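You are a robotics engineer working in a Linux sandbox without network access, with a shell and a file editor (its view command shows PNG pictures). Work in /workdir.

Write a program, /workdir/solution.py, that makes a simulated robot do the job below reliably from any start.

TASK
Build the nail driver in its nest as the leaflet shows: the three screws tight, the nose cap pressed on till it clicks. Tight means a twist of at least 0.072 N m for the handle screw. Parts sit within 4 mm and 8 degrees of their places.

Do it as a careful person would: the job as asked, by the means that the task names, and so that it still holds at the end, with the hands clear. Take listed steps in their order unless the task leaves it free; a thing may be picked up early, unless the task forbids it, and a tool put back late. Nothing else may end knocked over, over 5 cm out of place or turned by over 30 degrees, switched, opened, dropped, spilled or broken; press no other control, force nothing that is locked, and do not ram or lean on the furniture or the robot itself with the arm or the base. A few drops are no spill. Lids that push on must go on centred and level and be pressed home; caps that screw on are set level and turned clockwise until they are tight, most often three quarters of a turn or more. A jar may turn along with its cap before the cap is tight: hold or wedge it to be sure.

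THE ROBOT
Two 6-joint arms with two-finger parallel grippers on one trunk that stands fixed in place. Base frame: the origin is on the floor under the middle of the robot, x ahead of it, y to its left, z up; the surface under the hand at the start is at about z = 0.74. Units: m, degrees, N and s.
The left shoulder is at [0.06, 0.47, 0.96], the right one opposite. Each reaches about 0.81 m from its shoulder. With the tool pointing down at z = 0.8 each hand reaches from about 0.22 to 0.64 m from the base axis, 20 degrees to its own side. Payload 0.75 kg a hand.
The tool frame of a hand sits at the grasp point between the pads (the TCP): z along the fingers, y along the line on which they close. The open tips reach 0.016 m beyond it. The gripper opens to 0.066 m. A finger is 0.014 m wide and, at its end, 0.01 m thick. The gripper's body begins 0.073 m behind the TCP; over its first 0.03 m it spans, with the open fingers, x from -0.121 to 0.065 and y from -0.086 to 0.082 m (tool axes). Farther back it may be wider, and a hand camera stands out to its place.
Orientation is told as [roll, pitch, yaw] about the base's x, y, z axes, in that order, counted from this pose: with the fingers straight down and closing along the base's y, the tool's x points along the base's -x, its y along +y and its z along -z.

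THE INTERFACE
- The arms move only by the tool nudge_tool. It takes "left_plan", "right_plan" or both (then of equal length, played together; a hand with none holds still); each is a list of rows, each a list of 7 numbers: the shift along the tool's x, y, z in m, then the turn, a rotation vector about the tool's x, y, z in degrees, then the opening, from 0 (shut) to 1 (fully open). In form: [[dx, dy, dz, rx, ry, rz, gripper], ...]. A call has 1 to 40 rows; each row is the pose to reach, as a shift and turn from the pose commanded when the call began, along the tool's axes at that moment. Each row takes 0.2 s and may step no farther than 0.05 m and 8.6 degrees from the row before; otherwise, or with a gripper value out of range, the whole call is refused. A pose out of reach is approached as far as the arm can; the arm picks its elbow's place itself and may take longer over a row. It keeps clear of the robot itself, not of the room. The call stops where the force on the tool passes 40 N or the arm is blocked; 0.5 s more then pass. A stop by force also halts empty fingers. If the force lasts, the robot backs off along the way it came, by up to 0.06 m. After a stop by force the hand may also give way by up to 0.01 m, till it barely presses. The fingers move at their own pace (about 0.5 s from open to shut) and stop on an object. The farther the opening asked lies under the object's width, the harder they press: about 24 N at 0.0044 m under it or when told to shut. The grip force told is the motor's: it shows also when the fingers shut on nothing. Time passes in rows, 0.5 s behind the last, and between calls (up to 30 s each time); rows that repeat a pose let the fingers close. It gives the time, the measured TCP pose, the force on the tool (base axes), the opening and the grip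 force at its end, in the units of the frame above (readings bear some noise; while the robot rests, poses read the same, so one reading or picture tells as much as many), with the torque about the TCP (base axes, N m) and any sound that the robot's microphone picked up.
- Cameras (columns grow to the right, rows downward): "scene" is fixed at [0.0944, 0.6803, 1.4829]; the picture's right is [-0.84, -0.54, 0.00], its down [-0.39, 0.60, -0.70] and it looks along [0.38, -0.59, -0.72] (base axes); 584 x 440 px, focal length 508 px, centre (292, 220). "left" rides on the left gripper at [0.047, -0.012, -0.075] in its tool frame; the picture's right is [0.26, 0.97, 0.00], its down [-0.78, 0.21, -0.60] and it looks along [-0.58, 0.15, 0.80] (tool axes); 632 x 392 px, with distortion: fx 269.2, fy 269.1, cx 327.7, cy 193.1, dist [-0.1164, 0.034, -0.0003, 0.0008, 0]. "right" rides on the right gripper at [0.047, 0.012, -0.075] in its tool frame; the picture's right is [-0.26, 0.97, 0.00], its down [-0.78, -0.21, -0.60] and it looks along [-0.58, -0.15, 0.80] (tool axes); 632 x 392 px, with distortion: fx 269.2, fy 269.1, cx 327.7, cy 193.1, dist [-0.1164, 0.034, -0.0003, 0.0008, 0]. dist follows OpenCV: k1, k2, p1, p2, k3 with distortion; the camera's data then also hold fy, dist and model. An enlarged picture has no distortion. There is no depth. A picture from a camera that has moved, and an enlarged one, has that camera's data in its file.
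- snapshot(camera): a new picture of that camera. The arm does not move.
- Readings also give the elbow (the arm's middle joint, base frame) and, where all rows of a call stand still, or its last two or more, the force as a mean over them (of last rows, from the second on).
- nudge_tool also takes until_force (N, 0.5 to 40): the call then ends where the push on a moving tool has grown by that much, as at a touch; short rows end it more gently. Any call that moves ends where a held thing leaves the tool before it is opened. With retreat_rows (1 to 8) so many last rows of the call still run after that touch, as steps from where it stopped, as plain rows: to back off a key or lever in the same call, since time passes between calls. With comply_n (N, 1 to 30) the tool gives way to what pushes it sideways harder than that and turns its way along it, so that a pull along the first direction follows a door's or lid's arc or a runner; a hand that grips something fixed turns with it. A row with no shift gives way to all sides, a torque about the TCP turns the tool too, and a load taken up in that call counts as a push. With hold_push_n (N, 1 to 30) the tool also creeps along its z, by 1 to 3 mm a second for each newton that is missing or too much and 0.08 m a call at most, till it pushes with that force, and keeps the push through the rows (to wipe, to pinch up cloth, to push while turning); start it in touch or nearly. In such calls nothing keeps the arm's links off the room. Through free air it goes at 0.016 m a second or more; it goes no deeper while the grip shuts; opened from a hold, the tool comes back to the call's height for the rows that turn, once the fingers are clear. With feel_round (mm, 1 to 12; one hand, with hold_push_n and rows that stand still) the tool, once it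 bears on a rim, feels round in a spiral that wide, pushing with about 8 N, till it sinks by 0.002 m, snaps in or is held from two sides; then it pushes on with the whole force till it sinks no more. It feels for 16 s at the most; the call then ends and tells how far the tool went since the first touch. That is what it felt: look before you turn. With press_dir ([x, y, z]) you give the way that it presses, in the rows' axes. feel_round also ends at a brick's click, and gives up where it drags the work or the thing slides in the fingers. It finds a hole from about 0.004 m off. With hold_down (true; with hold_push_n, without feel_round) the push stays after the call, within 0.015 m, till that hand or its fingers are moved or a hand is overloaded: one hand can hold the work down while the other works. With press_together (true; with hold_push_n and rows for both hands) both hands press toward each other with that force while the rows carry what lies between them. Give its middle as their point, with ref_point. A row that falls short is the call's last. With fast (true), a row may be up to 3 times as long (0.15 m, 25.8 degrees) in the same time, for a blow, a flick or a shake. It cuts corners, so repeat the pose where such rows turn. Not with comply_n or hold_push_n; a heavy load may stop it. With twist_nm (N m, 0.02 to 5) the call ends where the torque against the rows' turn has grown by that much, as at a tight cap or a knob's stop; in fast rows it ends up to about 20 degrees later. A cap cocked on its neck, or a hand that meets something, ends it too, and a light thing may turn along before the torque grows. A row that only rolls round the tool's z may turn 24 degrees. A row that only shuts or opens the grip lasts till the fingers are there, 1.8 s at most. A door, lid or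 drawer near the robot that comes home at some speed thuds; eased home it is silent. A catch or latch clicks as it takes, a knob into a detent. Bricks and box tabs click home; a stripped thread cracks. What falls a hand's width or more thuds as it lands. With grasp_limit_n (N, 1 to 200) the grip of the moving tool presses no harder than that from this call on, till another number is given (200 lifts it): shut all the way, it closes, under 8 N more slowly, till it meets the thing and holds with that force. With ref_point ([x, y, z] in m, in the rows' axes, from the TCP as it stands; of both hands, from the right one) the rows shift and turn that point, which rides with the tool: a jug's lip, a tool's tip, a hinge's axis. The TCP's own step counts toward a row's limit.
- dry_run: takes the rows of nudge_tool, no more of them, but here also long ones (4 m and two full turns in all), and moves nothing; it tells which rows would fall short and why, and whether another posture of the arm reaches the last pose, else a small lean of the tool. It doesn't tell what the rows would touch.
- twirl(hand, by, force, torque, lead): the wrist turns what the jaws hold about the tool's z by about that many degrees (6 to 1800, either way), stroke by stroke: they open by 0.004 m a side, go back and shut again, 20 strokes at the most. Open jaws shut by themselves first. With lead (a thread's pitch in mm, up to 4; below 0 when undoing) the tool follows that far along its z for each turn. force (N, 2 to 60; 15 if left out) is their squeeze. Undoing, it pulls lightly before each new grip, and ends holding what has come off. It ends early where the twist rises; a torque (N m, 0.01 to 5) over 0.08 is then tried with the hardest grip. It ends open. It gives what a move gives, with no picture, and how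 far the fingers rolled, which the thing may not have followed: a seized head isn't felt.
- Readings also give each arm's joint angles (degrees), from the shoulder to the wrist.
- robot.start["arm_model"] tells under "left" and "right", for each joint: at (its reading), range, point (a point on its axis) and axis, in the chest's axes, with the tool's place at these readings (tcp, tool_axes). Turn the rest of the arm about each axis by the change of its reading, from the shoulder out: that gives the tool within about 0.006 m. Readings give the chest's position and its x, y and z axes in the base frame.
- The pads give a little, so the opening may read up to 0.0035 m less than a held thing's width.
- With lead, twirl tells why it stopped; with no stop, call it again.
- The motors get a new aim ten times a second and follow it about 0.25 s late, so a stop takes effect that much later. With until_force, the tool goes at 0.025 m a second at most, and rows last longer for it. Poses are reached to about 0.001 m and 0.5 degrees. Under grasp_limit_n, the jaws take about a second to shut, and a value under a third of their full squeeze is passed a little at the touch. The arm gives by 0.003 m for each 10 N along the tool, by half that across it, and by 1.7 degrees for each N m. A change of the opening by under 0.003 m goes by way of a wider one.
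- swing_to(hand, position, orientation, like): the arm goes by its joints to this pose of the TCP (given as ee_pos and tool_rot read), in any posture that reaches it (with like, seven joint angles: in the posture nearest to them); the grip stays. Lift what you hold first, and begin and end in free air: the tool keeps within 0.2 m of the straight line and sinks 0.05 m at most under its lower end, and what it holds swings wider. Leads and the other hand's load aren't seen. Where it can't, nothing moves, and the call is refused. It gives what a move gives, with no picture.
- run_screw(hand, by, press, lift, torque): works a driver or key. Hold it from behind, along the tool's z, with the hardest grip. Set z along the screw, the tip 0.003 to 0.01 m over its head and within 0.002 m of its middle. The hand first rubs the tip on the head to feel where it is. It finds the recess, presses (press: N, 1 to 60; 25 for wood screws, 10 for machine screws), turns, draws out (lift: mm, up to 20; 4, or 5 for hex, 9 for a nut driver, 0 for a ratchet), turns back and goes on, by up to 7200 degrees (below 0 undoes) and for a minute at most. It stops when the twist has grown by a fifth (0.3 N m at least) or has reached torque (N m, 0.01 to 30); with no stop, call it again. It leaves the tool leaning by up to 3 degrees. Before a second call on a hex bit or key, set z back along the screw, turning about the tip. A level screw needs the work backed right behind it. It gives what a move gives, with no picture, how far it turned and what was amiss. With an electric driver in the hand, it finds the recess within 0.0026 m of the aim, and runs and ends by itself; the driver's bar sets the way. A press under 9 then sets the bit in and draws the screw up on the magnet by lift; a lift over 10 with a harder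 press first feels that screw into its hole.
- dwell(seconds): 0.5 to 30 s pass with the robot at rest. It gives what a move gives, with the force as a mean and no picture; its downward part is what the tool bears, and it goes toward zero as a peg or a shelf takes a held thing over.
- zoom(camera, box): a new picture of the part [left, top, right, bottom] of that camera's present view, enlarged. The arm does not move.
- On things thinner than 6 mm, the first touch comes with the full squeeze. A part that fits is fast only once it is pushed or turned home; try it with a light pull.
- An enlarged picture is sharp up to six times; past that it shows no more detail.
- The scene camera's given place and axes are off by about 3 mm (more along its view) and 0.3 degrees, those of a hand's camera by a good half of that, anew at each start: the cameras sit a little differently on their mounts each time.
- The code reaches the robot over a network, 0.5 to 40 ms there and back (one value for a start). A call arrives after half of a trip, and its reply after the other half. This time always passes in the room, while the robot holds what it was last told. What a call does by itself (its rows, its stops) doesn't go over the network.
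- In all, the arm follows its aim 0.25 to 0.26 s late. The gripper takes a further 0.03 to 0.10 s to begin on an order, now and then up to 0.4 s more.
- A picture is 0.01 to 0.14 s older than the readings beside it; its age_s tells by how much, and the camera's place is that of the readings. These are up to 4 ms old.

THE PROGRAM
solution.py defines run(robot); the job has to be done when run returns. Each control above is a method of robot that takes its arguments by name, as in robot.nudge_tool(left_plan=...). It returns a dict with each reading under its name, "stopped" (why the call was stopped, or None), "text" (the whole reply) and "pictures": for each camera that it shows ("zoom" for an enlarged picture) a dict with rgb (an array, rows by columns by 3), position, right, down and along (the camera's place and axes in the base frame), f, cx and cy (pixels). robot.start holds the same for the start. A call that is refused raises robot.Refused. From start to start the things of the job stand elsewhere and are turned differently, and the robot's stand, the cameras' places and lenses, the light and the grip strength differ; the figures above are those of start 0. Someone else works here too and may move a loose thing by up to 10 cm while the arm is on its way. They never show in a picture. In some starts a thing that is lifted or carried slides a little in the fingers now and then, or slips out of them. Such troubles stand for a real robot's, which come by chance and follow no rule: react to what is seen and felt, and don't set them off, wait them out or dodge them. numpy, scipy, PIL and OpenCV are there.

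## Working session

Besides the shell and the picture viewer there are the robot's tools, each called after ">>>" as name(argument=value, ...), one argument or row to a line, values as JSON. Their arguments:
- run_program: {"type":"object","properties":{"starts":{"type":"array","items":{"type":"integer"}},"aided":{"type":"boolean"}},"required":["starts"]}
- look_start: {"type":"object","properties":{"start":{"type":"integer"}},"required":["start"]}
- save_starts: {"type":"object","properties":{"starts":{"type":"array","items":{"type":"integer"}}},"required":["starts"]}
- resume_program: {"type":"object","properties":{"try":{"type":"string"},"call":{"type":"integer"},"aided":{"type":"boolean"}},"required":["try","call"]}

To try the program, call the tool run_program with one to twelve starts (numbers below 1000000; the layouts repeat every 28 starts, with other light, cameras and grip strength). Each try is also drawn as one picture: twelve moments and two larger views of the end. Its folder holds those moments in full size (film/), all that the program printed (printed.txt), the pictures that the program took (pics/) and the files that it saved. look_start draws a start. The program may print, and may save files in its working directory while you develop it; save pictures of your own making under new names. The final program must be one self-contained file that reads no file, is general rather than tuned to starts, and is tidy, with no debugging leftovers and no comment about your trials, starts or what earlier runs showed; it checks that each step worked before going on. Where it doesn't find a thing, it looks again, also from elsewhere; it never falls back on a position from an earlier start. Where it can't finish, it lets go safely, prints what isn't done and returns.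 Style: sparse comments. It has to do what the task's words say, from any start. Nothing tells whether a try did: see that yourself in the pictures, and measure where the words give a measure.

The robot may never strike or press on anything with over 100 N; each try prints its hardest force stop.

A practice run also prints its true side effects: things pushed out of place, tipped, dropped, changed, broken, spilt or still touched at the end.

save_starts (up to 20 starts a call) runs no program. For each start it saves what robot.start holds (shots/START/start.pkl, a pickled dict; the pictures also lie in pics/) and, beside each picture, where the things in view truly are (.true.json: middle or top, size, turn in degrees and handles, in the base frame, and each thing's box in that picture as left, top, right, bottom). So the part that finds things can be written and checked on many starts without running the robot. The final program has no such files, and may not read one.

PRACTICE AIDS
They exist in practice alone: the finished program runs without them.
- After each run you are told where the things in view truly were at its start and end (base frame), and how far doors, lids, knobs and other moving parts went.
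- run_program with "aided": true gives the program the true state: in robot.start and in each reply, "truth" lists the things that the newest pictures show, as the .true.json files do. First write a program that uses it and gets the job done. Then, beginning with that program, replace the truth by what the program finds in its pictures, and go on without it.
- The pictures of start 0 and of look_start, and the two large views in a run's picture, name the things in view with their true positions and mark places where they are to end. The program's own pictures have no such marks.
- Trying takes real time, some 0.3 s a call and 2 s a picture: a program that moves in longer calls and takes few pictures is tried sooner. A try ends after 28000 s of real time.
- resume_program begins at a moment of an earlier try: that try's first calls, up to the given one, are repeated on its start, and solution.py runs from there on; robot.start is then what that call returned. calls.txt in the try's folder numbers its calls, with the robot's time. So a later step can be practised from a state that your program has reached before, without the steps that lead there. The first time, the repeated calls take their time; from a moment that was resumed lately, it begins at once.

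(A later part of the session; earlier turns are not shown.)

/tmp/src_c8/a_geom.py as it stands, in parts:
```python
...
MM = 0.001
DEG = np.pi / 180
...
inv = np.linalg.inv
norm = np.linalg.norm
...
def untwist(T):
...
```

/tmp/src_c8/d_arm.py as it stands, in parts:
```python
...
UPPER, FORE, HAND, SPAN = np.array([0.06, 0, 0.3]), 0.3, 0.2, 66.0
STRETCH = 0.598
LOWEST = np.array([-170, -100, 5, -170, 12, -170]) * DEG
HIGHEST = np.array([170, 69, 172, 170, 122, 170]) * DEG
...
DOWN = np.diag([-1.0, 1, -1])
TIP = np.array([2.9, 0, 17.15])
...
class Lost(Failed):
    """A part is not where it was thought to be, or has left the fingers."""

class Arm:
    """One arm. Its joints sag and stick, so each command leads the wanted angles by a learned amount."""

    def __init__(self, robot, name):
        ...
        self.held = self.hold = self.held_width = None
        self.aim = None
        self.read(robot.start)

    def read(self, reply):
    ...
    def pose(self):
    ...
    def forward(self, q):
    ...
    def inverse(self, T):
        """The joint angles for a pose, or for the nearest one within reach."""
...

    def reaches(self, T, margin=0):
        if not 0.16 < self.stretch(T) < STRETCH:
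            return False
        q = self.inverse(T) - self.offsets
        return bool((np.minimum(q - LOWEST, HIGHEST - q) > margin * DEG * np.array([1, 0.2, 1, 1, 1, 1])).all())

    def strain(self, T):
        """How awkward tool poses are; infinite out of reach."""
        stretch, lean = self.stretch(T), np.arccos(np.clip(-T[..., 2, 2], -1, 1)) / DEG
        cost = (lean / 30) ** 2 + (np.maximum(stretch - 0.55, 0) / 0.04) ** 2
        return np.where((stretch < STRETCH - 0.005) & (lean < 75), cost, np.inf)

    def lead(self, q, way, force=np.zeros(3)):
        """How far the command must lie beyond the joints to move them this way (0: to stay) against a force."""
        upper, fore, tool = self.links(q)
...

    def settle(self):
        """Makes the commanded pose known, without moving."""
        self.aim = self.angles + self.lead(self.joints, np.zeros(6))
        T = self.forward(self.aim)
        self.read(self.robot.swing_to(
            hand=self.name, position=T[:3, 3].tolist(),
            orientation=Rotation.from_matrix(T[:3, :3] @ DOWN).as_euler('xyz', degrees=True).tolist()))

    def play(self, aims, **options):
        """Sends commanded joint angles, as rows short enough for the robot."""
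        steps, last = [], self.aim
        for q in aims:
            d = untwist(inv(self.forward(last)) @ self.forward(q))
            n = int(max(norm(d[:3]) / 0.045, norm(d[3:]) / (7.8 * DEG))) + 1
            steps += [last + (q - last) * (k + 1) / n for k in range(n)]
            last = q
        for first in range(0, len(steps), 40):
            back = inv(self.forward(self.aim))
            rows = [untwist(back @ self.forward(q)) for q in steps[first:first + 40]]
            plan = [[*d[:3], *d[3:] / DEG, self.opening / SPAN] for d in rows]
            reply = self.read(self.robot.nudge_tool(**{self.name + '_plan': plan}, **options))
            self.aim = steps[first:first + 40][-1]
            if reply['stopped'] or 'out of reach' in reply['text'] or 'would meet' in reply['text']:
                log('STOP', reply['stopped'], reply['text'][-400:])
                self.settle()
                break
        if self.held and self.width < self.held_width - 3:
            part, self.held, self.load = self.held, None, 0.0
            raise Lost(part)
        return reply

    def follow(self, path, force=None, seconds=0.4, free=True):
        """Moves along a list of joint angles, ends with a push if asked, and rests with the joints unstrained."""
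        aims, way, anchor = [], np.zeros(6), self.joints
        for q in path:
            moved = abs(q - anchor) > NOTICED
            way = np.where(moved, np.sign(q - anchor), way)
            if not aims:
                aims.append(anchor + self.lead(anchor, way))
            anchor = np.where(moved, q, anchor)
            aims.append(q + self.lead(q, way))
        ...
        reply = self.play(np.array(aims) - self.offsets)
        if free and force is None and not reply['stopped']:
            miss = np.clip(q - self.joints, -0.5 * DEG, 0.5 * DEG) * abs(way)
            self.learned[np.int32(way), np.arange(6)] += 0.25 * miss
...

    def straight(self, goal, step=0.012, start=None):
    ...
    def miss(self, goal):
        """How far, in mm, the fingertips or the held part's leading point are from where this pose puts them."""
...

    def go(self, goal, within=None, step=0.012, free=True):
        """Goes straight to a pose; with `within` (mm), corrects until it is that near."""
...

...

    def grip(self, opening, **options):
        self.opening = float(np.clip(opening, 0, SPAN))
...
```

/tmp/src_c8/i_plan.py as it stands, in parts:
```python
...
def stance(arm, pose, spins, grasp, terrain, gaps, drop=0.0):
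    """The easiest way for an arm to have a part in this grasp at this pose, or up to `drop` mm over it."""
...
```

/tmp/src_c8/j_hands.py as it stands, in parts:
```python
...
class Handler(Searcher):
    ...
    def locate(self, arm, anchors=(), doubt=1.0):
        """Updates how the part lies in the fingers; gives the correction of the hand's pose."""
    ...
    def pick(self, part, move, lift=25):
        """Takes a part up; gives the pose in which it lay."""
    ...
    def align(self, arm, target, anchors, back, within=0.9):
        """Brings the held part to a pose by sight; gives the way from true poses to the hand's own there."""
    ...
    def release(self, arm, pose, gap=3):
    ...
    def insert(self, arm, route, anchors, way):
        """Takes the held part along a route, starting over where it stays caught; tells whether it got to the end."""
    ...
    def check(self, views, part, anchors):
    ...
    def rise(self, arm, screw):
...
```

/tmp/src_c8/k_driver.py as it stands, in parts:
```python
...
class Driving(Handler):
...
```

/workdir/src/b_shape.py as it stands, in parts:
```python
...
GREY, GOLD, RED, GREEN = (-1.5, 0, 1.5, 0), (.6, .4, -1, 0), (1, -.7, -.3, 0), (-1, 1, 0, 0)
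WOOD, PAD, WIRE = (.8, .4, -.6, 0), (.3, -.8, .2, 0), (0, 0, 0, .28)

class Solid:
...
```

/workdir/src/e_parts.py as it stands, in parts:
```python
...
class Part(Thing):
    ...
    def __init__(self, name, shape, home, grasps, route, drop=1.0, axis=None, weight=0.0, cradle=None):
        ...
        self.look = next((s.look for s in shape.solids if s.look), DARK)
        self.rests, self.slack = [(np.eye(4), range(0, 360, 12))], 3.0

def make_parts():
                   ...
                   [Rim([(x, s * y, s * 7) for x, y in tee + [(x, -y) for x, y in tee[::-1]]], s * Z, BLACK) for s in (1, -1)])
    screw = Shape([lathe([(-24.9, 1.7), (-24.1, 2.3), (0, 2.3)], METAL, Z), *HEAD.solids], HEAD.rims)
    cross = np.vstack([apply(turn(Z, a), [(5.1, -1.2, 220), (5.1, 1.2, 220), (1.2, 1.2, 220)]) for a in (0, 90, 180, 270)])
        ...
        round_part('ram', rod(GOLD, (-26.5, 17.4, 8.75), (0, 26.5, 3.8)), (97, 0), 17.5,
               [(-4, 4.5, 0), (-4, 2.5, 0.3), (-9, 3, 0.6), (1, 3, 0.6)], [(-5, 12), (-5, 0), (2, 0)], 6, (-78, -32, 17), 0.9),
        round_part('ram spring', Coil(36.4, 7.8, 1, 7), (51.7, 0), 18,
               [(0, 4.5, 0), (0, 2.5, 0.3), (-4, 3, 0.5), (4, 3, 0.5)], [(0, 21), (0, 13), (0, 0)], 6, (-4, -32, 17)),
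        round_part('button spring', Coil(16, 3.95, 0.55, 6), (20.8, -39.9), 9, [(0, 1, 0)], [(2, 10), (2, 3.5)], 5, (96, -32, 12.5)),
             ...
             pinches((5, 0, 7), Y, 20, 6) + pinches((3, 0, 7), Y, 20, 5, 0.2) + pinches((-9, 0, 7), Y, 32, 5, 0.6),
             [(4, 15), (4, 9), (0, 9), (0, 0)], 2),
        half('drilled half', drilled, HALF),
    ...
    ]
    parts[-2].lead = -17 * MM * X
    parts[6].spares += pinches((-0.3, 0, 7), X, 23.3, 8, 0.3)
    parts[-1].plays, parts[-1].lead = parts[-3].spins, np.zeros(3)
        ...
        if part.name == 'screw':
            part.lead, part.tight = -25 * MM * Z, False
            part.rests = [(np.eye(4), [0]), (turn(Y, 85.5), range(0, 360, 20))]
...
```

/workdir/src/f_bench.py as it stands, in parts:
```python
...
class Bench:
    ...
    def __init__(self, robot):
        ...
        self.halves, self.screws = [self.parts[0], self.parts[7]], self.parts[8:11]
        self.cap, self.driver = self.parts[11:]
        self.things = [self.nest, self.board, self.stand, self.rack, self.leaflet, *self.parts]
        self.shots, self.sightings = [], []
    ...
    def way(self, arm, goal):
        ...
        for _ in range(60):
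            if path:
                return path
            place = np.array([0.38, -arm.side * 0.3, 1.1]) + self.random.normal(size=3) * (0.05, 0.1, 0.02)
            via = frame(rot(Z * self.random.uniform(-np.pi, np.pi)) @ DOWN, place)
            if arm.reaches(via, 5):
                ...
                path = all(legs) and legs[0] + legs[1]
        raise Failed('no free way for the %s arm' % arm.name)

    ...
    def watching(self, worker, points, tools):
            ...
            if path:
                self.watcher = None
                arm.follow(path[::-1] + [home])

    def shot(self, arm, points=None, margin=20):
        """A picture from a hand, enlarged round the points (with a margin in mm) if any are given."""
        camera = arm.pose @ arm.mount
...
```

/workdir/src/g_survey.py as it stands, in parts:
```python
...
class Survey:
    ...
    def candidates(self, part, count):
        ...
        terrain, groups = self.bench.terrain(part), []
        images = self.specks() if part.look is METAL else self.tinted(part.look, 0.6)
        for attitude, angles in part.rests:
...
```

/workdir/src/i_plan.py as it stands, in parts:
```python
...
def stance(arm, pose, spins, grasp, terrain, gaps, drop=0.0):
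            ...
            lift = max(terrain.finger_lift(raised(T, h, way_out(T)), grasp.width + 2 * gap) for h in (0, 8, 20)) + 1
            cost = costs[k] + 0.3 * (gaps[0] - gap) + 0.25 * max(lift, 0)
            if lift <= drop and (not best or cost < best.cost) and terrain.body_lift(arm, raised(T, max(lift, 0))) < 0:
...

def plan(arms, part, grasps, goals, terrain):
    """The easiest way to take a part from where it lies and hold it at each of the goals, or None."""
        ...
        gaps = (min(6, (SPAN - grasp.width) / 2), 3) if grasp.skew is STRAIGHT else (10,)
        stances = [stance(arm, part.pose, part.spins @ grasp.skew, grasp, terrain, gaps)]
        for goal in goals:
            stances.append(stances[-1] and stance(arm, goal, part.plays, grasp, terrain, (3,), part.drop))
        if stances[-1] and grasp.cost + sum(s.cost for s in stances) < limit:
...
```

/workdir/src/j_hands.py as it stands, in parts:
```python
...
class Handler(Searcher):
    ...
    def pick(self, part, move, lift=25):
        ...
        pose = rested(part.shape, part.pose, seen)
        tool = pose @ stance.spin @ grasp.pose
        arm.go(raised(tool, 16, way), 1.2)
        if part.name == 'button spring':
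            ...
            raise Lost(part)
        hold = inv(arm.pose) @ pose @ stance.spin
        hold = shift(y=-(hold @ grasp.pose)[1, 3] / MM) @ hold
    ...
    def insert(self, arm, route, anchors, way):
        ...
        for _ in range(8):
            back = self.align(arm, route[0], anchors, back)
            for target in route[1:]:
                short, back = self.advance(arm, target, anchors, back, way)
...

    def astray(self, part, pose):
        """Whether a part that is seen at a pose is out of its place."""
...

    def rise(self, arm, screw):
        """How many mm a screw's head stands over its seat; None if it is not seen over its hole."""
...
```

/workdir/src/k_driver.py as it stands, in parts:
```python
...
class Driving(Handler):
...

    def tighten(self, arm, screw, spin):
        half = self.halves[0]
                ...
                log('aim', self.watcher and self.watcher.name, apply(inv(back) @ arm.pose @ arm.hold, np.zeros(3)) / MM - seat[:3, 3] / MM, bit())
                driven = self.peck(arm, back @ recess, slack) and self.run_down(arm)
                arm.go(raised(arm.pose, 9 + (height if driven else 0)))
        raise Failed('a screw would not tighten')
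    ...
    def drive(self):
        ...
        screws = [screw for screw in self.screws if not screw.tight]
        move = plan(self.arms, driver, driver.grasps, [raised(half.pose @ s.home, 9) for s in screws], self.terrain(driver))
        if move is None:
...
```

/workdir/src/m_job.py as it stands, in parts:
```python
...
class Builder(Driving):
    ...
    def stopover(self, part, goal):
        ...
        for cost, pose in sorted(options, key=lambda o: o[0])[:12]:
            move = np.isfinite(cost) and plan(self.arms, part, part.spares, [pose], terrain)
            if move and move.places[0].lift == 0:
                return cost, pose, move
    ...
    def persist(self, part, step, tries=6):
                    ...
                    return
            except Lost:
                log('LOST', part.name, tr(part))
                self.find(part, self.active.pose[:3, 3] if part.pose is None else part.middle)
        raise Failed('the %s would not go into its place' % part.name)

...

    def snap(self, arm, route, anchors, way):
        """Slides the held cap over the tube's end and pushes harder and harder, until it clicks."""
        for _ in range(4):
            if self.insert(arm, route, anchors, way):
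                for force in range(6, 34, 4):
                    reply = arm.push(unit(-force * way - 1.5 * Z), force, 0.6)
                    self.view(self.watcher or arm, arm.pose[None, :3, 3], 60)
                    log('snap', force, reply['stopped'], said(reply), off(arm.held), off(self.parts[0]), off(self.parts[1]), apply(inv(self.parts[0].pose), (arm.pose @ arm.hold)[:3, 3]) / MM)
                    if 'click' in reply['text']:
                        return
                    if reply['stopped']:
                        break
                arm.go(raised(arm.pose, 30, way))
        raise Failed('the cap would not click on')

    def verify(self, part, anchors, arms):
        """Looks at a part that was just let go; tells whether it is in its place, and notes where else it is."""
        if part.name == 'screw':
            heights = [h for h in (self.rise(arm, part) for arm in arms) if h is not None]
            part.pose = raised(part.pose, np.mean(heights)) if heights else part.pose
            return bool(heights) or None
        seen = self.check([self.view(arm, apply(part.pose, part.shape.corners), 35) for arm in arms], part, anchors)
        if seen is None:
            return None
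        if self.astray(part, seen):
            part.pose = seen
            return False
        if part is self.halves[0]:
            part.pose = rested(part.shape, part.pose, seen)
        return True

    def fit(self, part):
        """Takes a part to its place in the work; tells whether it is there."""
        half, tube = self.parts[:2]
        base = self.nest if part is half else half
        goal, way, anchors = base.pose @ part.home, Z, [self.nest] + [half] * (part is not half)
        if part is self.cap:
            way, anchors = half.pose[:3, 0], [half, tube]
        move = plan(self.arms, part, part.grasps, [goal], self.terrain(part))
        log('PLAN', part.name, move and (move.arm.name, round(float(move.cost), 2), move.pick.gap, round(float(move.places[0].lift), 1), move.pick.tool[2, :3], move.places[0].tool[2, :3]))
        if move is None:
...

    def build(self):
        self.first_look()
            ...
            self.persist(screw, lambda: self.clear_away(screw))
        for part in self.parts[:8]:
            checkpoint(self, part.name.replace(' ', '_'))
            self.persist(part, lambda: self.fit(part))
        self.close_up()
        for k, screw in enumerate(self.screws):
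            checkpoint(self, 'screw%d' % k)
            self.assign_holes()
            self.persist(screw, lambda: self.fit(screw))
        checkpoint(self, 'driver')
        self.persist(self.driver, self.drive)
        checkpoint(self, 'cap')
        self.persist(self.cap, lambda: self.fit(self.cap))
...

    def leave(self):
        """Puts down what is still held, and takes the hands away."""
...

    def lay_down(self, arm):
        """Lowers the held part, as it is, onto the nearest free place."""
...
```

```bash
cd /workdir; cp -r src /tmp/src_c9; cat tools/ed.py tools/lay.py /tmp/x8.py; cat > /tmp/e1.py <<'EOF'
exec(open('/workdir/tools/ed.py').read())
# ---- arm
sub('d_arm.py','''        self.aim = None
        self.read(robot.start)''','''        self.read(robot.start)
        self.aim, self.adrift = self.angles, True''')
between('d_arm.py','    def reaches(self','    def lead(self','''    def reaches(self, T, margin=0):
        wrist = T[:3, 3] - HAND * T[:3, 2]
        if not 0.25 < self.stretch(T) < STRETCH or (wrist[0] < 0.2 and abs(wrist[1]) < 0.35):
            return False
        q = self.inverse(T) - self.offsets
        return bool((np.minimum(q - LOWEST, HIGHEST - q) > margin * DEG * np.array([1, 0.2, 1, 1, 1, 1])).all())

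    def strain(self, T):
        """How awkward tool poses are; infinite out of reach."""
        stretch, lean = self.stretch(T), np.arccos(np.clip(-T[..., 2, 2], -1, 1)) / DEG
        cost = (lean / 35) ** 2 + (np.maximum(stretch - 0.555, 0) / 0.02) ** 2
        return np.where((stretch < STRETCH - 0.007) & (lean < 75), cost, np.inf)

''')
between('d_arm.py','    def settle(self','    def follow(self','''    def settle(self):
        """Makes the commanded pose known again, without moving."""
        aim = self.angles + self.lead(self.joints, np.zeros(6))
        T = self.forward(aim)
        try:
            reply = self.read(self.robot.swing_to(
                hand=self.name, position=T[:3, 3].tolist(),
                orientation=Rotation.from_matrix(T[:3, :3] @ DOWN).as_euler('xyz', degrees=True).tolist()))
        except self.robot.Refused as refusal:
            log('REFUSED', refusal)
            return
        self.aim, self.adrift = (self.angles, True) if reply['stopped'] else (aim, False)

    def steps(self, a, b):
        """Joint angles from a to b, in steps that are short enough for rows."""
        d = untwist(inv(self.forward(a)) @ self.forward(b))
        n = int(max(norm(d[:3]) / 0.045, norm(d[3:]) / (7.8 * DEG))) + 1
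        if n == 1:
            return [b]
        points = np.linspace(a, b, n + 1)
        return sum((self.steps(*pair) for pair in zip(points, points[1:])), [])

    def play(self, aims, **options):
        """Sends commanded joint angles."""
        steps = sum((self.steps(*pair) for pair in zip([self.aim, *aims], aims)), [])
        for first in range(0, len(steps), 40):
            back = inv(self.forward(self.aim))
            rows = [untwist(back @ self.forward(q)) for q in steps[first:first + 40]]
            plan = [[*d[:3], *d[3:] / DEG, self.opening / SPAN] for d in rows]
            reply = self.read(self.robot.nudge_tool(**{self.name + '_plan': plan}, **options))
            self.aim = steps[first:first + 40][-1]
            if reply['stopped'] or 'out of reach' in reply['text'] or 'would meet' in reply['text']:
                log('STOP', reply['stopped'], '%.3f' % self.stretch(self.pose), said(reply))
                self.aim, self.adrift = self.angles, True
                break
        if self.held and self.width < self.held_width - 3:
            part, self.held, self.load = self.held, None, 0.0
            raise Lost(part)
        return reply

''')
sub('d_arm.py','''        if free and force is None and not reply['stopped']:
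            miss''','''        if free and self.adrift:
            self.settle()
        elif free:
            miss''')
sub('d_arm.py','''    def follow(self, path, force=None, seconds=0.4, free=True):
''','''    def follow(self, path, free=True, force=None, seconds=0.4):
''')
between('d_arm.py','    def go(self','    def grip(self','''    def go(self, goal, within=6, step=0.012):
        """Goes straight through free air to a pose, and corrects until it is `within` so many mm."""
        for _ in range(5):
            self.follow(self.straight(goal, step))
            if norm(self.miss(goal) * (1, 1, 0.6)) < within:
                break

    def feel(self, goal, step=0.004):
        """Goes slowly toward a pose, as far as what it meets lets it."""
        self.follow(self.straight(goal, step), False)

    def rub(self, goal, axis, radius):
        """Circles round a pose, across an axis, so that what is held can slip into its place."""
        ring = np.vstack([circle(np.zeros(3), radius * MM, axis, 8)] * 2)[:11]
        self.follow([self.inverse(frame(p=p) @ goal) for p in (*ring, np.zeros(3))], False)

    def push(self, goal, force, seconds):
        """Goes to a pose, presses on what the hand meets there, and eases off again."""
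        return self.follow([self.inverse(goal)], False, force, seconds)

''')
sub('d_arm.py','STRETCH = 0.598','STRETCH = 0.598')
EOF
python3 /tmp/e1.py; grep -n "free=False\|\.push(\|\.follow(\|\.go(" src/[f-m]*.py
```

```text
def sub(f,a,b,n=1):
    p='/workdir/src/'+f;s=open(p).read();assert a in s,(f,a);open(p,'w').write(s.replace(a,b,n))
def between(f,a,b,new):
    p='/workdir/src/'+f;s=open(p).read();i=s.index(a);j=s.index(b,i) if b else len(s);open(p,'w').write(s[:i]+new+s[j:])
exec(open('/workdir/tools/sdev.py').read())
NAMES={'pegged half':'pegged handle half','drilled half':'drilled handle half','button':'release button','screw':'handle screw'}
def nestof(s):
    T=truth(s)
    if 'screw stand' in T:
        c=T['screw stand'][0]['centre'];return flat(c[0]+.1,c[1]+.35,.746,-np.pi/2)
    p=pickle.load(open(f'/workdir/shots/{s}/start.pkl','rb'))['pictures']['scene'];v=View(p,campose(p));best=[]
    for x in (.362,.412,.462):
        for y in np.arange(-.035,.166,.05):
            N=flat(x,y,.746,-np.pi/2);best.append((v.track(NEST,[N],unsure(v,N,4,.4),10)[2],x,y))
    b=max(best);return flat(b[1],b[2],.746,-np.pi/2)
def layout(s):
    T=truth(s)
    for k in LOGS:
        if k%28==s: T={**T,**load(k)[1]}
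    B=Bench(Stub());B.nest.pose=nestof(s);B.floor=TABLE+.04;B.edge=B.nest.pose[0,3]-.168
    if 'works board' in T:
        t=T['works board'][0];B.board.pose=flat(*t['centre'][:2],TABLE,t['yaw']*DEG)
    if 'electric cross screwdriver' in T:
        t=T['electric cross screwdriver'][0];B.rack.pose=B.part('driver').pose=flat(*t['centre'][:2],TABLE+.006,t['yaw']*DEG)
    B.leaflet.pose=flat(B.nest.middle[0]+.27,B.nest.middle[1],TABLE,0)
    B.stand.pose=flat(B.nest.pose[0,3]-.1,B.nest.pose[1,3]-.35,TABLE,-np.pi/2)
    k=0
    for p in B.parts:
        if p.cradled: p.pose=None if B.board.pose is None else B.board.pose@p.cradle
        elif p.name=='screw':
            L=T.get('handle screw',[])
            if k<len(L):
                t=L[k];p.pose=placed(p.shape,t['centre'][:2],max(TABLE,t['foot_top_z'][0]),turn(Z,t['yaw'])@turn(Y,85.5 if t['tilt']>45 else 0))
            k+=1
        elif p.name in NAMES and NAMES[p.name] in T: p.pose=truepose(T[NAMES[p.name]][0],p.name)
    return B,T
def run(robot):
    B=begin(robot,Builder)
    try:
        fit=B.fit
        def short(part):
            if part in B.parts[2:7]:
                part.fitted=True;return True
            return fit(part)
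        B.fit=short
        B.build()
    except Exception: log(traceback.format_exc())
src/f_bench.py:154:        arm.follow(self.way(arm, goal))
src/f_bench.py:214:            arm.follow(path)
src/f_bench.py:221:                arm.follow(path[::-1] + [home])
src/j_hands.py:94:        arm.go(raised(tool, 16, way), 1.2)
src/j_hands.py:96:            arm.go(raised(tool, 6, way), 0.8)
src/j_hands.py:98:            arm.go(raised(tool, -4.5), step=0.003, free=False)
src/j_hands.py:100:            arm.go(tool, 1.2, 0.005)
src/j_hands.py:106:            arm.go(raised(tool, height, way))
src/j_hands.py:112:        arm.go(raised(arm.pose, lift))
src/j_hands.py:121:            arm.go(back @ target @ inv(arm.hold), within)
src/j_hands.py:134:        arm.go(raised(arm.pose, 35, way), step=0.007)
src/j_hands.py:139:        arm.go(back @ target @ inv(arm.hold), step=0.004, free=False)
src/j_hands.py:159:                    arm.go(raised(arm.pose, (route[0] - target)[:3, 3] @ way / MM - short.min(), way))
src/j_hands.py:174:            arm.go(raised(pose, 5) @ inv(arm.hold), 1.0)
src/j_hands.py:175:            arm.go(raised(pose, -1.5) @ inv(arm.hold), step=0.002, free=False)
src/k_driver.py:10:        arm.go(raised(tool, -2.5), step=0.003, free=False)
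src/k_driver.py:19:            reply = arm.push(-Z, force, seconds)
src/k_driver.py:45:                arm.go(raised(arm.pose, 9 + (height if driven else 0)))
src/k_driver.py:57:            arm.go(raised(tool, 67), 1.2)
src/k_driver.py:58:            arm.go(raised(tool, 51), step=0.004, free=False)
src/k_driver.py:61:                arm.go(raised(arm.pose, (home[2, 3] - (arm.pose @ arm.hold)[2, 3]) / MM), step=0.006, free=False)
src/m_job.py:79:                    reply = arm.push(unit(-force * way - 1.5 * Z), force, 0.6)
src/m_job.py:86:                arm.go(raised(arm.pose, 30, way))
src/m_job.py:182:                arm.go(tool, step=0.004, free=False)
```

```bash
cd /workdir; cat > /tmp/e2.py <<'EOF'
exec(open('/workdir/tools/ed.py').read())
between('d_arm.py','    def go(self','    def feel(self','''    def go(self, goal, within=np.inf, step=0.012):
        """Goes straight through free air to a pose, and corrects until it is `within` so many mm."""
        for _ in range(5):
            if not self.follow(self.straight(goal, step))['stopped'] and norm(self.miss(goal) * (1, 1, 0.6)) < within:
                break

''')
# ---- bench
sub('f_bench.py','''        arm.follow(self.way(arm, goal))
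''','''        for _ in range(4):
            arm.follow(self.way(arm, goal))
            if norm(arm.miss(goal)) < 25:
                return
            log('BLOCKED', arm.name, arm.miss(goal), '%.3f' % arm.stretch(goal))
            arm.go(raised(arm.pose, 20))
        raise Blocked('the %s arm is blocked' % arm.name)
''')
sub('f_bench.py',"raise Failed('no free way","raise Blocked('no free way")
sub('d_arm.py','''class Arm:''','''class Blocked(Failed):
    """An arm cannot get to where it is wanted."""


class Arm:''')
sub('f_bench.py','''            if path:
                self.watcher = None
                arm.follow(path[::-1] + [home])
''','''            self.watcher = None
            for _ in range(3 if path else 0):
                if not arm.follow(path[np.argmin(norm(path - arm.joints, axis=1))::-1] + [home])['stopped']:
                    break
''')
# ---- parts
sub('b_shape.py','WOOD, PAD, WIRE = (.8, .4, -.6, 0), (.3, -.8, .2, 0), (0, 0, 0, .28)','WOOD, PAD, WIRE, CHROME = (.8, .4, -.6, 0), (.3, -.8, .2, 0), (0, 0, 0, .28), (0, 0, 0, .7)')
sub('e_parts.py',"screw = Shape([lathe([(-24.9, 1.7), (-24.1, 2.3), (0, 2.3)], METAL, Z), *HEAD.solids], HEAD.rims)",
 "screw = Shape([lathe([(-24.9, 1.7), (-24.1, 2.3), (0, 2.3)], CHROME, Z), Solid(HEAD.corners / MM, CHROME)], HEAD.rims)")
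sub('g_survey.py','if part.look is METAL else','if part.look in (METAL, CHROME) else')
sub('e_parts.py',"self.rests, self.slack = [(np.eye(4), range(0, 360, 12))], 3.0",
 "self.rests, self.room = [(np.eye(4), range(0, 360, 12))], (-3.5, 3.5)\n        self.slack, self.rubs = (3, (1.5, 2.5, 3.5)) if axis is None else (6.5, ())")
sub('e_parts.py','''[(-4, 4.5, 0), (-4, 2.5, 0.3), (-9, 3, 0.6), (1, 3, 0.6)], [(-5, 12), (-5, 0), (2, 0)], 6''',
 '''[(-6, 3.5, 0), (-6, 2, 0.3), (-11, 2.5, 0.6), (-1, 2.5, 0.6), (-6, 0.7, 1)], [(-5, 12), (-5, 0)], 6''')
sub('e_parts.py','''Coil(36.4, 7.8, 1, 7), (51.7, 0), 18,
               [(0, 4.5, 0), (0, 2.5, 0.3), (-4, 3, 0.5), (4, 3, 0.5)], [(0, 21), (0, 13), (0, 0)], 6''','''Coil(36.4, 7.8, 1, 7), (51.3, 0), 18,
               [(-3.5, 3.5, 0), (-3.5, 2, 0.3), (-8, 2.5, 0.5), (1, 2.5, 0.5)], [(0, 21), (0, 0)], 6''')
sub('e_parts.py',"[(4, 15), (4, 9), (0, 9), (0, 0)], 2)","[(7, 15), (7, 8.5), (0, 8.5), (0, 0)], 2)")
sub('e_parts.py',"    parts[-2].lead = -17 * MM * X\n","    parts[-2].lead, parts[-2].slack, parts[-2].rubs = -17 * MM * X, 3, (1.5, 2.5, 3.5)\n    parts[3].room, parts[4].room, parts[5].room = (-9, 13), (-4, 13), (-3.5, 7)\n")
sub('e_parts.py',"part.lead, part.tight = -25 * MM * Z, False","part.lead, part.tight, part.slack = -25 * MM * Z, False, 3")
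# ---- plan
sub('i_plan.py','def plan(arms, part, grasps, goals, terrain):','def plan(arms, part, grasps, goals, terrain, drop=0.0):')
sub('i_plan.py','(3,), part.drop))','(3,), drop))')
sub('i_plan.py',"grasp, terrain, gaps)]","grasp, terrain, gaps, 0 if part.cradled else 1.5)]")
sub('i_plan.py',"cost = costs[k] + 0.3 * (gaps[0] - gap) + 0.25 * max(lift, 0)","cost = costs[k] + 0.3 * (gaps[0] - gap) + max(lift, 0) * 1.5 / max(drop, 1)")
# ---- hands
between('j_hands.py',"        tool = pose @ stance.spin @ grasp.pose\n","        hold = inv(arm.pose)",'''        tool = raised(pose @ stance.spin @ grasp.pose, stance.lift)
        arm.go(raised(tool, 16, way), 1.2)
        if part.name == 'button spring':
            arm.go(raised(tool, 6, way), 0.8)
            arm.grip(13)
            arm.feel(raised(tool, -4.5), 0.003)
        else:
            arm.go(tool, 1.2, 0.005)
        miss = arm.miss(tool)
        arm.grip(0)
        log('pick miss', miss, 'width %.1f' % arm.width)
        if part.cradled and arm.width > grasp.width + 2:
            arm.grip(arm.width + 4)
            arm.go(raised(arm.pose, 2.5), 1.2)
            arm.grip(0)
            log('pick again', arm.miss(tool), 'width %.1f' % arm.width)
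        if not grasp.width - 5 < arm.width < grasp.width + 2:
            arm.grip(grasp.width + 2 * stance.gap)
            arm.go(raised(tool, height, way))
            raise Lost(part)
''')
sub('j_hands.py','''        arm.go(raised(arm.pose, lift))
        if part.name != 'screw':
''','''        if lift:
            arm.go(raised(arm.pose, lift))
        if lift and part.name != 'screw':
''')
sub('j_hands.py',"arm.go(raised(arm.pose, 35, way), step=0.007)","arm.go(raised(arm.pose, 35, way), step=0.007)")
between('j_hands.py',"        arm.go(back @ target @ inv(arm.hold), step=0.004, free=False)","            short = ",'''        arm.feel(back @ target @ inv(arm.hold))
        for rubs in (0, *part.rubs):
            if rubs:
                arm.rub(raised(back @ target, -3, way) @ inv(arm.hold), way, rubs)
            back = inv(self.locate(arm, anchors, 1 if rubs else 0.5))
''')
sub('j_hands.py',"            back = self.align(arm, route[0], anchors, back)\n","            back = self.align(arm, route[0], anchors, back, 1.6 if 'ram' in arm.held.name else 0.9)\n")
sub('j_hands.py',"arm.go(raised(pose, -1.5) @ inv(arm.hold), step=0.002, free=False)","arm.feel(raised(pose, -1.5) @ inv(arm.hold), 0.002)")
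between('j_hands.py',"    def astray(self","    def rise(self",'''    def offset(self, part, pose):
        """How far, in mm along the axes of the work, a part at this pose is from its place."""
        base = self.nest if part is self.halves[0] else self.halves[0]
        return (apply(inv(base.pose) @ pose, part.shape.middle) - apply(part.home, part.shape.middle)) / MM

    def astray(self, part, pose):
        """Whether a part that is seen at a pose is out of its place."""
        axes = np.eye(3) if part.axis is None else [part.axis]
        x, y, z = self.offset(part, pose)
        tilt = max(angle(pose[:3, :3] @ axis, self.nest.pose[:3, :3] @ axis) for axis in axes)
        high, askew = (2, 3) if part in self.halves else (3.3, 9)
        return not part.room[0] < x < part.room[1] or abs(y) > 3.5 or z > high or tilt > askew

''')
# ---- driver
between('k_driver.py',"        arm.go(raised(tool, -2.5), step=0.003","    def tighten(self",'''        arm.feel(raised(tool, -2.5), 0.003)
        miss = arm.miss(tool)
        log('peck', miss, bit())
        return norm(miss[:2]) < 2 + slack and -1.4 - slack < miss[2] < 2.5 + slack

    def run_down(self, arm, seat, height, anchors):
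        """Runs the screw down and lets the bit ratchet on it; tells whether the bit is still in the recess."""
        tool, aside = arm.pose, np.zeros(2)
        for force in [7] * int(1 + max(height, 0) / 1.4) + [9, 10, 11]:
            reply = arm.push(frame(tool[:3, :3], np.r_[tool[:2, 3] + aside, arm.pose[2, 3] - 1.5 * MM]), -force * Z, 1.0)
            miss = (apply(tool, TIP * MM) - apply(arm.pose, TIP * MM))[:2]
            aside += 0.5 * miss
            log('press', force, miss / MM, arm.miss(tool), bit(), said(reply), reply[arm.name + '_moment'])
            if norm(miss) > 9 * MM or reply['stopped']:
                return False
        tip = (inv(seat) @ self.locate(arm, anchors) @ arm.pose @ arm.hold)[:3, 3] / MM
        log('tip', tip, *DEV['held'])
        return norm(tip[:2]) < 3.5

''')
sub('k_driver.py',"self.run_down(arm)\n","self.run_down(arm, seat, height, anchors)\n")
sub('k_driver.py',"arm.go(raised(arm.pose, 9 + (height if driven else 0)))","arm.go(raised(arm.pose, 12))")
sub('k_driver.py',"arm.go(raised(tool, 51), step=0.004, free=False)","arm.feel(raised(tool, 51))")
sub('k_driver.py',"arm.go(raised(arm.pose, (home[2, 3] - (arm.pose @ arm.hold)[2, 3]) / MM), step=0.006, free=False)","arm.feel(raised(arm.pose, (home[2, 3] - (arm.pose @ arm.hold)[2, 3]) / MM), 0.006)")
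sub('k_driver.py',"self.terrain(driver))","self.terrain(driver), 1)")
# ---- job
sub('m_job.py',"arm.go(tool, step=0.004, free=False)","arm.feel(tool)")
between('m_job.py',"            except Lost:","        raise Failed('the %s would",'''            except (Lost, Blocked) as error:
                log('LOST', part.name, repr(error), tr(part))
                self.free_hands()
                part.fitted = False
                self.find(part, self.active.pose[:3, 3] if part.pose is None else part.middle)
''')
between('m_job.py',"    def snap(self","    def build(self",'''    def snap(self, arm, route, anchors, way):
        """Slides the held cap over the tube's end and pushes harder and harder, until it clicks."""
        def note(tag, reply):
            v = self.view(self.watcher or arm, arm.pose[None, :3, 3], 60); show(v, arm.held, arm.pose @ arm.hold, 0)
            log(tag, reply['stopped'], said(reply), off(arm.held), off(self.parts[0]), off(self.parts[1]), apply(inv(self.parts[0].pose), (arm.pose @ arm.hold)[:3, 3]) / MM)
        for _ in range(3):
            if DEV.get('feel'):
                self.align(arm, raised(route[0], -4, way), anchors, inv(self.locate(arm, anchors)))
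                reply = arm.play([arm.aim] * 3, hold_push_n=15, feel_round=5, press_dir=list(-way @ arm.forward(arm.aim)[:3, :3]))
                note('feel', reply)
                arm.settle()
                if 'click' in reply['text']:
                    return
                on = True
            else:
                on = self.insert(arm, route, anchors, way)
            if on:
                tool = arm.pose
                for force in range(4, 34, 4):
                    reply = arm.push(raised(tool, (arm.pose - tool)[:3, 3] @ way / MM - 4, way), -force * way, 0.6)
                    note('snap %d' % force, reply)
                    if 'click' in reply['text']:
                        return
                    if reply['stopped']:
                        break
                arm.go(raised(arm.pose, 30, way))
        raise Failed('the cap would not click on')

    def verify(self, part, anchors, arms):
        """Looks at a part that was just let go; tells whether it is in its place, and notes where it is."""
        if part.name == 'screw':
            heights = [h for h in (self.rise(arm, part) for arm in arms) if h is not None]
            part.pose = raised(part.pose, np.mean(heights)) if heights else part.pose
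            return bool(heights) or None
        seen = self.check([self.view(arm, apply(part.pose, part.shape.corners), 35) for arm in arms], part, anchors)
        if seen is None:
            return None
        half = self.halves[0]
        if self.astray(part, seen):
            part.pose = seen
            return False
        part.pose = rested(part.shape, part.pose, seen) if part is half else half.pose @ shift(self.offset(part, seen)[0]) @ part.home
        return True

    def confirm(self, part, anchors, arm, there):
        """Looks at a part from elsewhere if it is not known yet whether it is there, in its place."""
        for choice in (100, 6, 6):
            if there is None and self.shoot(arm, part.middle, 0.2, choice):
                there = self.verify(part, anchors, [arm])
        log('TRUTH', part.name, there, self.offset(part, part.pose), off(part))
        part.fitted = bool(there) or part is self.cap
        if there is None and not part.fitted:
            raise Lost(part)
        return part.fitted

    def fit(self, part):
        """Takes a part to its place in the work; tells whether it is there."""
        half, tube = self.parts[:2]
        base = self.nest if part is half else half
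        goal, way, anchors = base.pose @ part.home, Z, [self.nest] + [half] * (part is not half)
        if part is self.cap:
            way, anchors = half.pose[:3, 0], [half, tube]
        if part is self.spring:
            goal = goal @ shift(self.offset(self.ram, self.ram.pose)[0] / 2)
        move = plan(self.arms, part, part.grasps, [goal @ shift(part.route[-1][0])], self.terrain(part), part.drop)
        log('PLAN', part.name, move and (move.arm.name, round(float(move.cost), 2), move.pick.gap, round(float(move.places[0].lift), 1), move.pick.tool[2, :3], move.places[0].tool[2, :3]))
        if move is None:
            self.put_aside(part, goal)
            return False
        arm, place = move.arm, move.places[0]
        self.pick(part, move)
        route = [raised(goal @ shift(x) @ place.spin, max(z, place.lift)) for x, z in part.route]
        tools = [T @ inv(arm.hold) for T in (raised(route[0], 8 if way is Z else 25), route[-1], raised(route[0], 35))]
        self.travel(arm, tools[0])
        with self.watching(arm, apply(route[0], part.lead) + np.outer((2, 8), Z * MM), tools):
            arrived = (self.snap if part is self.cap else self.insert)(arm, route, anchors, way)
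            if part is self.ram and arrived and place.lift < 1:
                self.drag(arm, 12)
                goal = goal @ shift(self.offset(part, arm.pose @ arm.hold)[0])
            self.release(arm, goal)
            there = self.verify(part, anchors, [a for a in (self.watcher, arm) if a])
        log('arrived', arrived)
        return self.confirm(part, anchors, arm, there)

    def drag(self, arm, distance):
        """Slides what the hand holds along the channel."""
        along = self.halves[0].pose[:3, 0]
        tool = raised(raised(arm.pose, distance, along), -0.7)
        for _ in range(3):
            arm.feel(tool, 0.003)
            log('drag', arm.miss(tool) @ self.nest.pose[:3, :3])
            if abs(arm.miss(tool) @ along) < 1.2:
                break

    def set_ram(self, x, within):
        """Fits the ram and slides it until it is x mm ahead of its place; tells whether it is there."""
        ram, half = self.ram, self.halves[0]
        if ram.fitted or self.fit(ram):
            distance = x - self.offset(ram, ram.pose)[0]
            if abs(distance) > within:
                goal = ram.pose @ shift(distance)
                move = plan(self.arms, ram, ram.grasps, [goal], self.terrain(ram), 1.5)
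                log('SLIDE', '%.1f' % distance, move and (move.arm.name, round(float(move.cost), 2), move.pick.gap, move.pick.lift, move.places[0].lift))
                if move is None:
                    raise Failed('the ram is out of reach')
                self.pick(ram, move, 0)
                self.drag(move.arm, distance)
                self.release(move.arm, goal)
                self.confirm(ram, [self.nest, half], move.arm, self.verify(ram, [self.nest, half], [move.arm]))
        return ram.fitted and abs(x - self.offset(ram, ram.pose)[0]) < within

    def audit(self):
        half = self.halves[0]
        shots = [self.shoot(self.nearer(half.middle), apply(half.pose, np.array([60, -15, 17]) * MM), 0.2, choice, apply(half.pose, half.shape.corners), 10) for choice in (200, 8)]
        for part in self.parts[2:7]:
            seen = self.check([self.recall(shot) for shot in shots if shot], part, [self.nest, half])
            log('AUDIT', part.name, seen is not None and (self.astray(part, seen), self.offset(part, seen)), off(part))

''')
between('m_job.py',"        for part in self.parts[:8]:","        self.close_up()",'''        for part in self.parts[:8]:
            checkpoint(self, part.name.replace(' ', '_'))
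            if DEV.get('short') and part in self.parts[2:7]:
                part.fitted = True
                continue
            if part is self.parts[7] and not DEV.get('short'):
                self.audit()
            self.persist(part, lambda: self.set_ram(8, 3) if part is self.ram else self.fit(part))
            if part is self.spring:
                self.persist(self.ram, lambda: self.set_ram(0, 2))
''')
between('m_job.py',"    def leave(self","    def lay_down",'''    def free_hands(self):
        for arm in self.arms:
            if arm.held is self.driver:
                self.put_back(arm)
            elif arm.held:
                self.lay_down(arm)

    def leave(self):
        """Puts down what is still held, and takes the hands away."""
        self.free_hands()
        if self.active:
            self.park(self.active)

''')
sub('m_job.py',"move = np.isfinite(cost) and plan(self.arms, part, part.spares, [pose], terrain)\n            if move and move.places[0].lift == 0:","move = np.isfinite(cost) and plan(self.arms, part, part.spares, [pose], terrain)\n            if move:")
sub('f_bench.py',"        self.cap, self.driver = self.parts[11:]\n","        self.ram, self.spring, self.cap, self.driver = self.parts[3:5] + self.parts[11:]\n")
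EOF
python3 /tmp/e2.py; tools/build.sh tools/harness.py tools/main_dev.py; python3 tools/lint.py solution.py; cat tools/sdev.py; ls /tmp/*.py | tail -50 | tr '\n' ' '
```

```text
undefined set()
self attrs set()
unused {'on_level', '_', 'ROUND', 'run', 'restore', 'last', '__getattr__'}
exec(open('/workdir/tools/dev.py').read())
class Stub:
    def __init__(s): s.start=pickle.load(open('/workdir/shots/0/start.pkl','rb'))
LOGS={int(f.split('start')[1].split('/')[0]):f for f in sorted(glob.glob('/workdir/runs/01[34]_start*/log.pkl'))}
def load(s):
    log=pickle.load(open(LOGS[s],'rb'));B=Bench(Stub());T={}
    for l in log:
        a=getattr(B,l['arm']);a.mount=l['mount'];p=l['pic']
        if p['rgb'].ndim<3: p['rgb']=cv2.imdecode(p['rgb'],1)
        B.shots.append(Shot(a,l['angles'],l['width'],p))
        for t in l['truth']:
            L=T.setdefault(t['name'],[])
            if not any(np.allclose(t['centre'],u['centre'],atol=.003) for u in L): L.append(t)
    return B,T
def truenest(T):
    st=T['striker stand'][0]['centre'] if 'striker stand' in T else T['rusty striker'][0]['centre']
    return flat(st[0]+.02,st[1]-.515,.746,-np.pi/2)
def calibrated(s):
    B,T=load(s);f='/tmp/cal%d.pkl'%s
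    import os
    if not os.path.exists(f):
        Survey(B).find_nest();pickle.dump((B.left.offsets,B.right.offsets,B.nest.pose),open(f,'wb'))
    B.left.offsets,B.right.offsets,B.nest.pose=pickle.load(open(f,'rb'));return B,T
def picture(S,z):
    return np.dstack([S.mosaic(z,[v.soft[...,c]-10 for v in S.views]) for c in range(3)])[::-1,::-1]
def truepose(t,name):
    c=np.array(t['centre']);y=t.get('yaw',0)*DEG
    if 'half' in name: return flat(c[0],c[1],TABLE,y)@shift(-75,42.5)
    return flat(*c,y)
/tmp/aid.py /tmp/b.py /tmp/b1.py /tmp/c.py /tmp/c1.py /tmp/c2.py /tmp/c3.py /tmp/c4.py /tmp/c5.py /tmp/c6.py /tmp/d.py /tmp/e.py /tmp/e1.py /tmp/e2.py /tmp/e3.py /tmp/f.py /tmp/f40.py /tmp/f41.py /tmp/h.py /tmp/h2.py /tmp/lint.py /tmp/p.py /tmp/p1.py /tmp/p2.py /tmp/p3.py /tmp/p4.py /tmp/p5.py /tmp/p6.py /tmp/s1.py /tmp/s2.py /tmp/s3.py /tmp/s4.py /tmp/s5.py /tmp/s6.py /tmp/s7.py /tmp/t.py /tmp/t1.py /tmp/t2.py /tmp/t3.py /tmp/w1.py /tmp/w2.py /tmp/x1.py /tmp/x2.py /tmp/x3.py /tmp/x4.py /tmp/x5.py /tmp/x6.py /tmp/x7.py /tmp/x8.py /tmp/x_collect.py 
```

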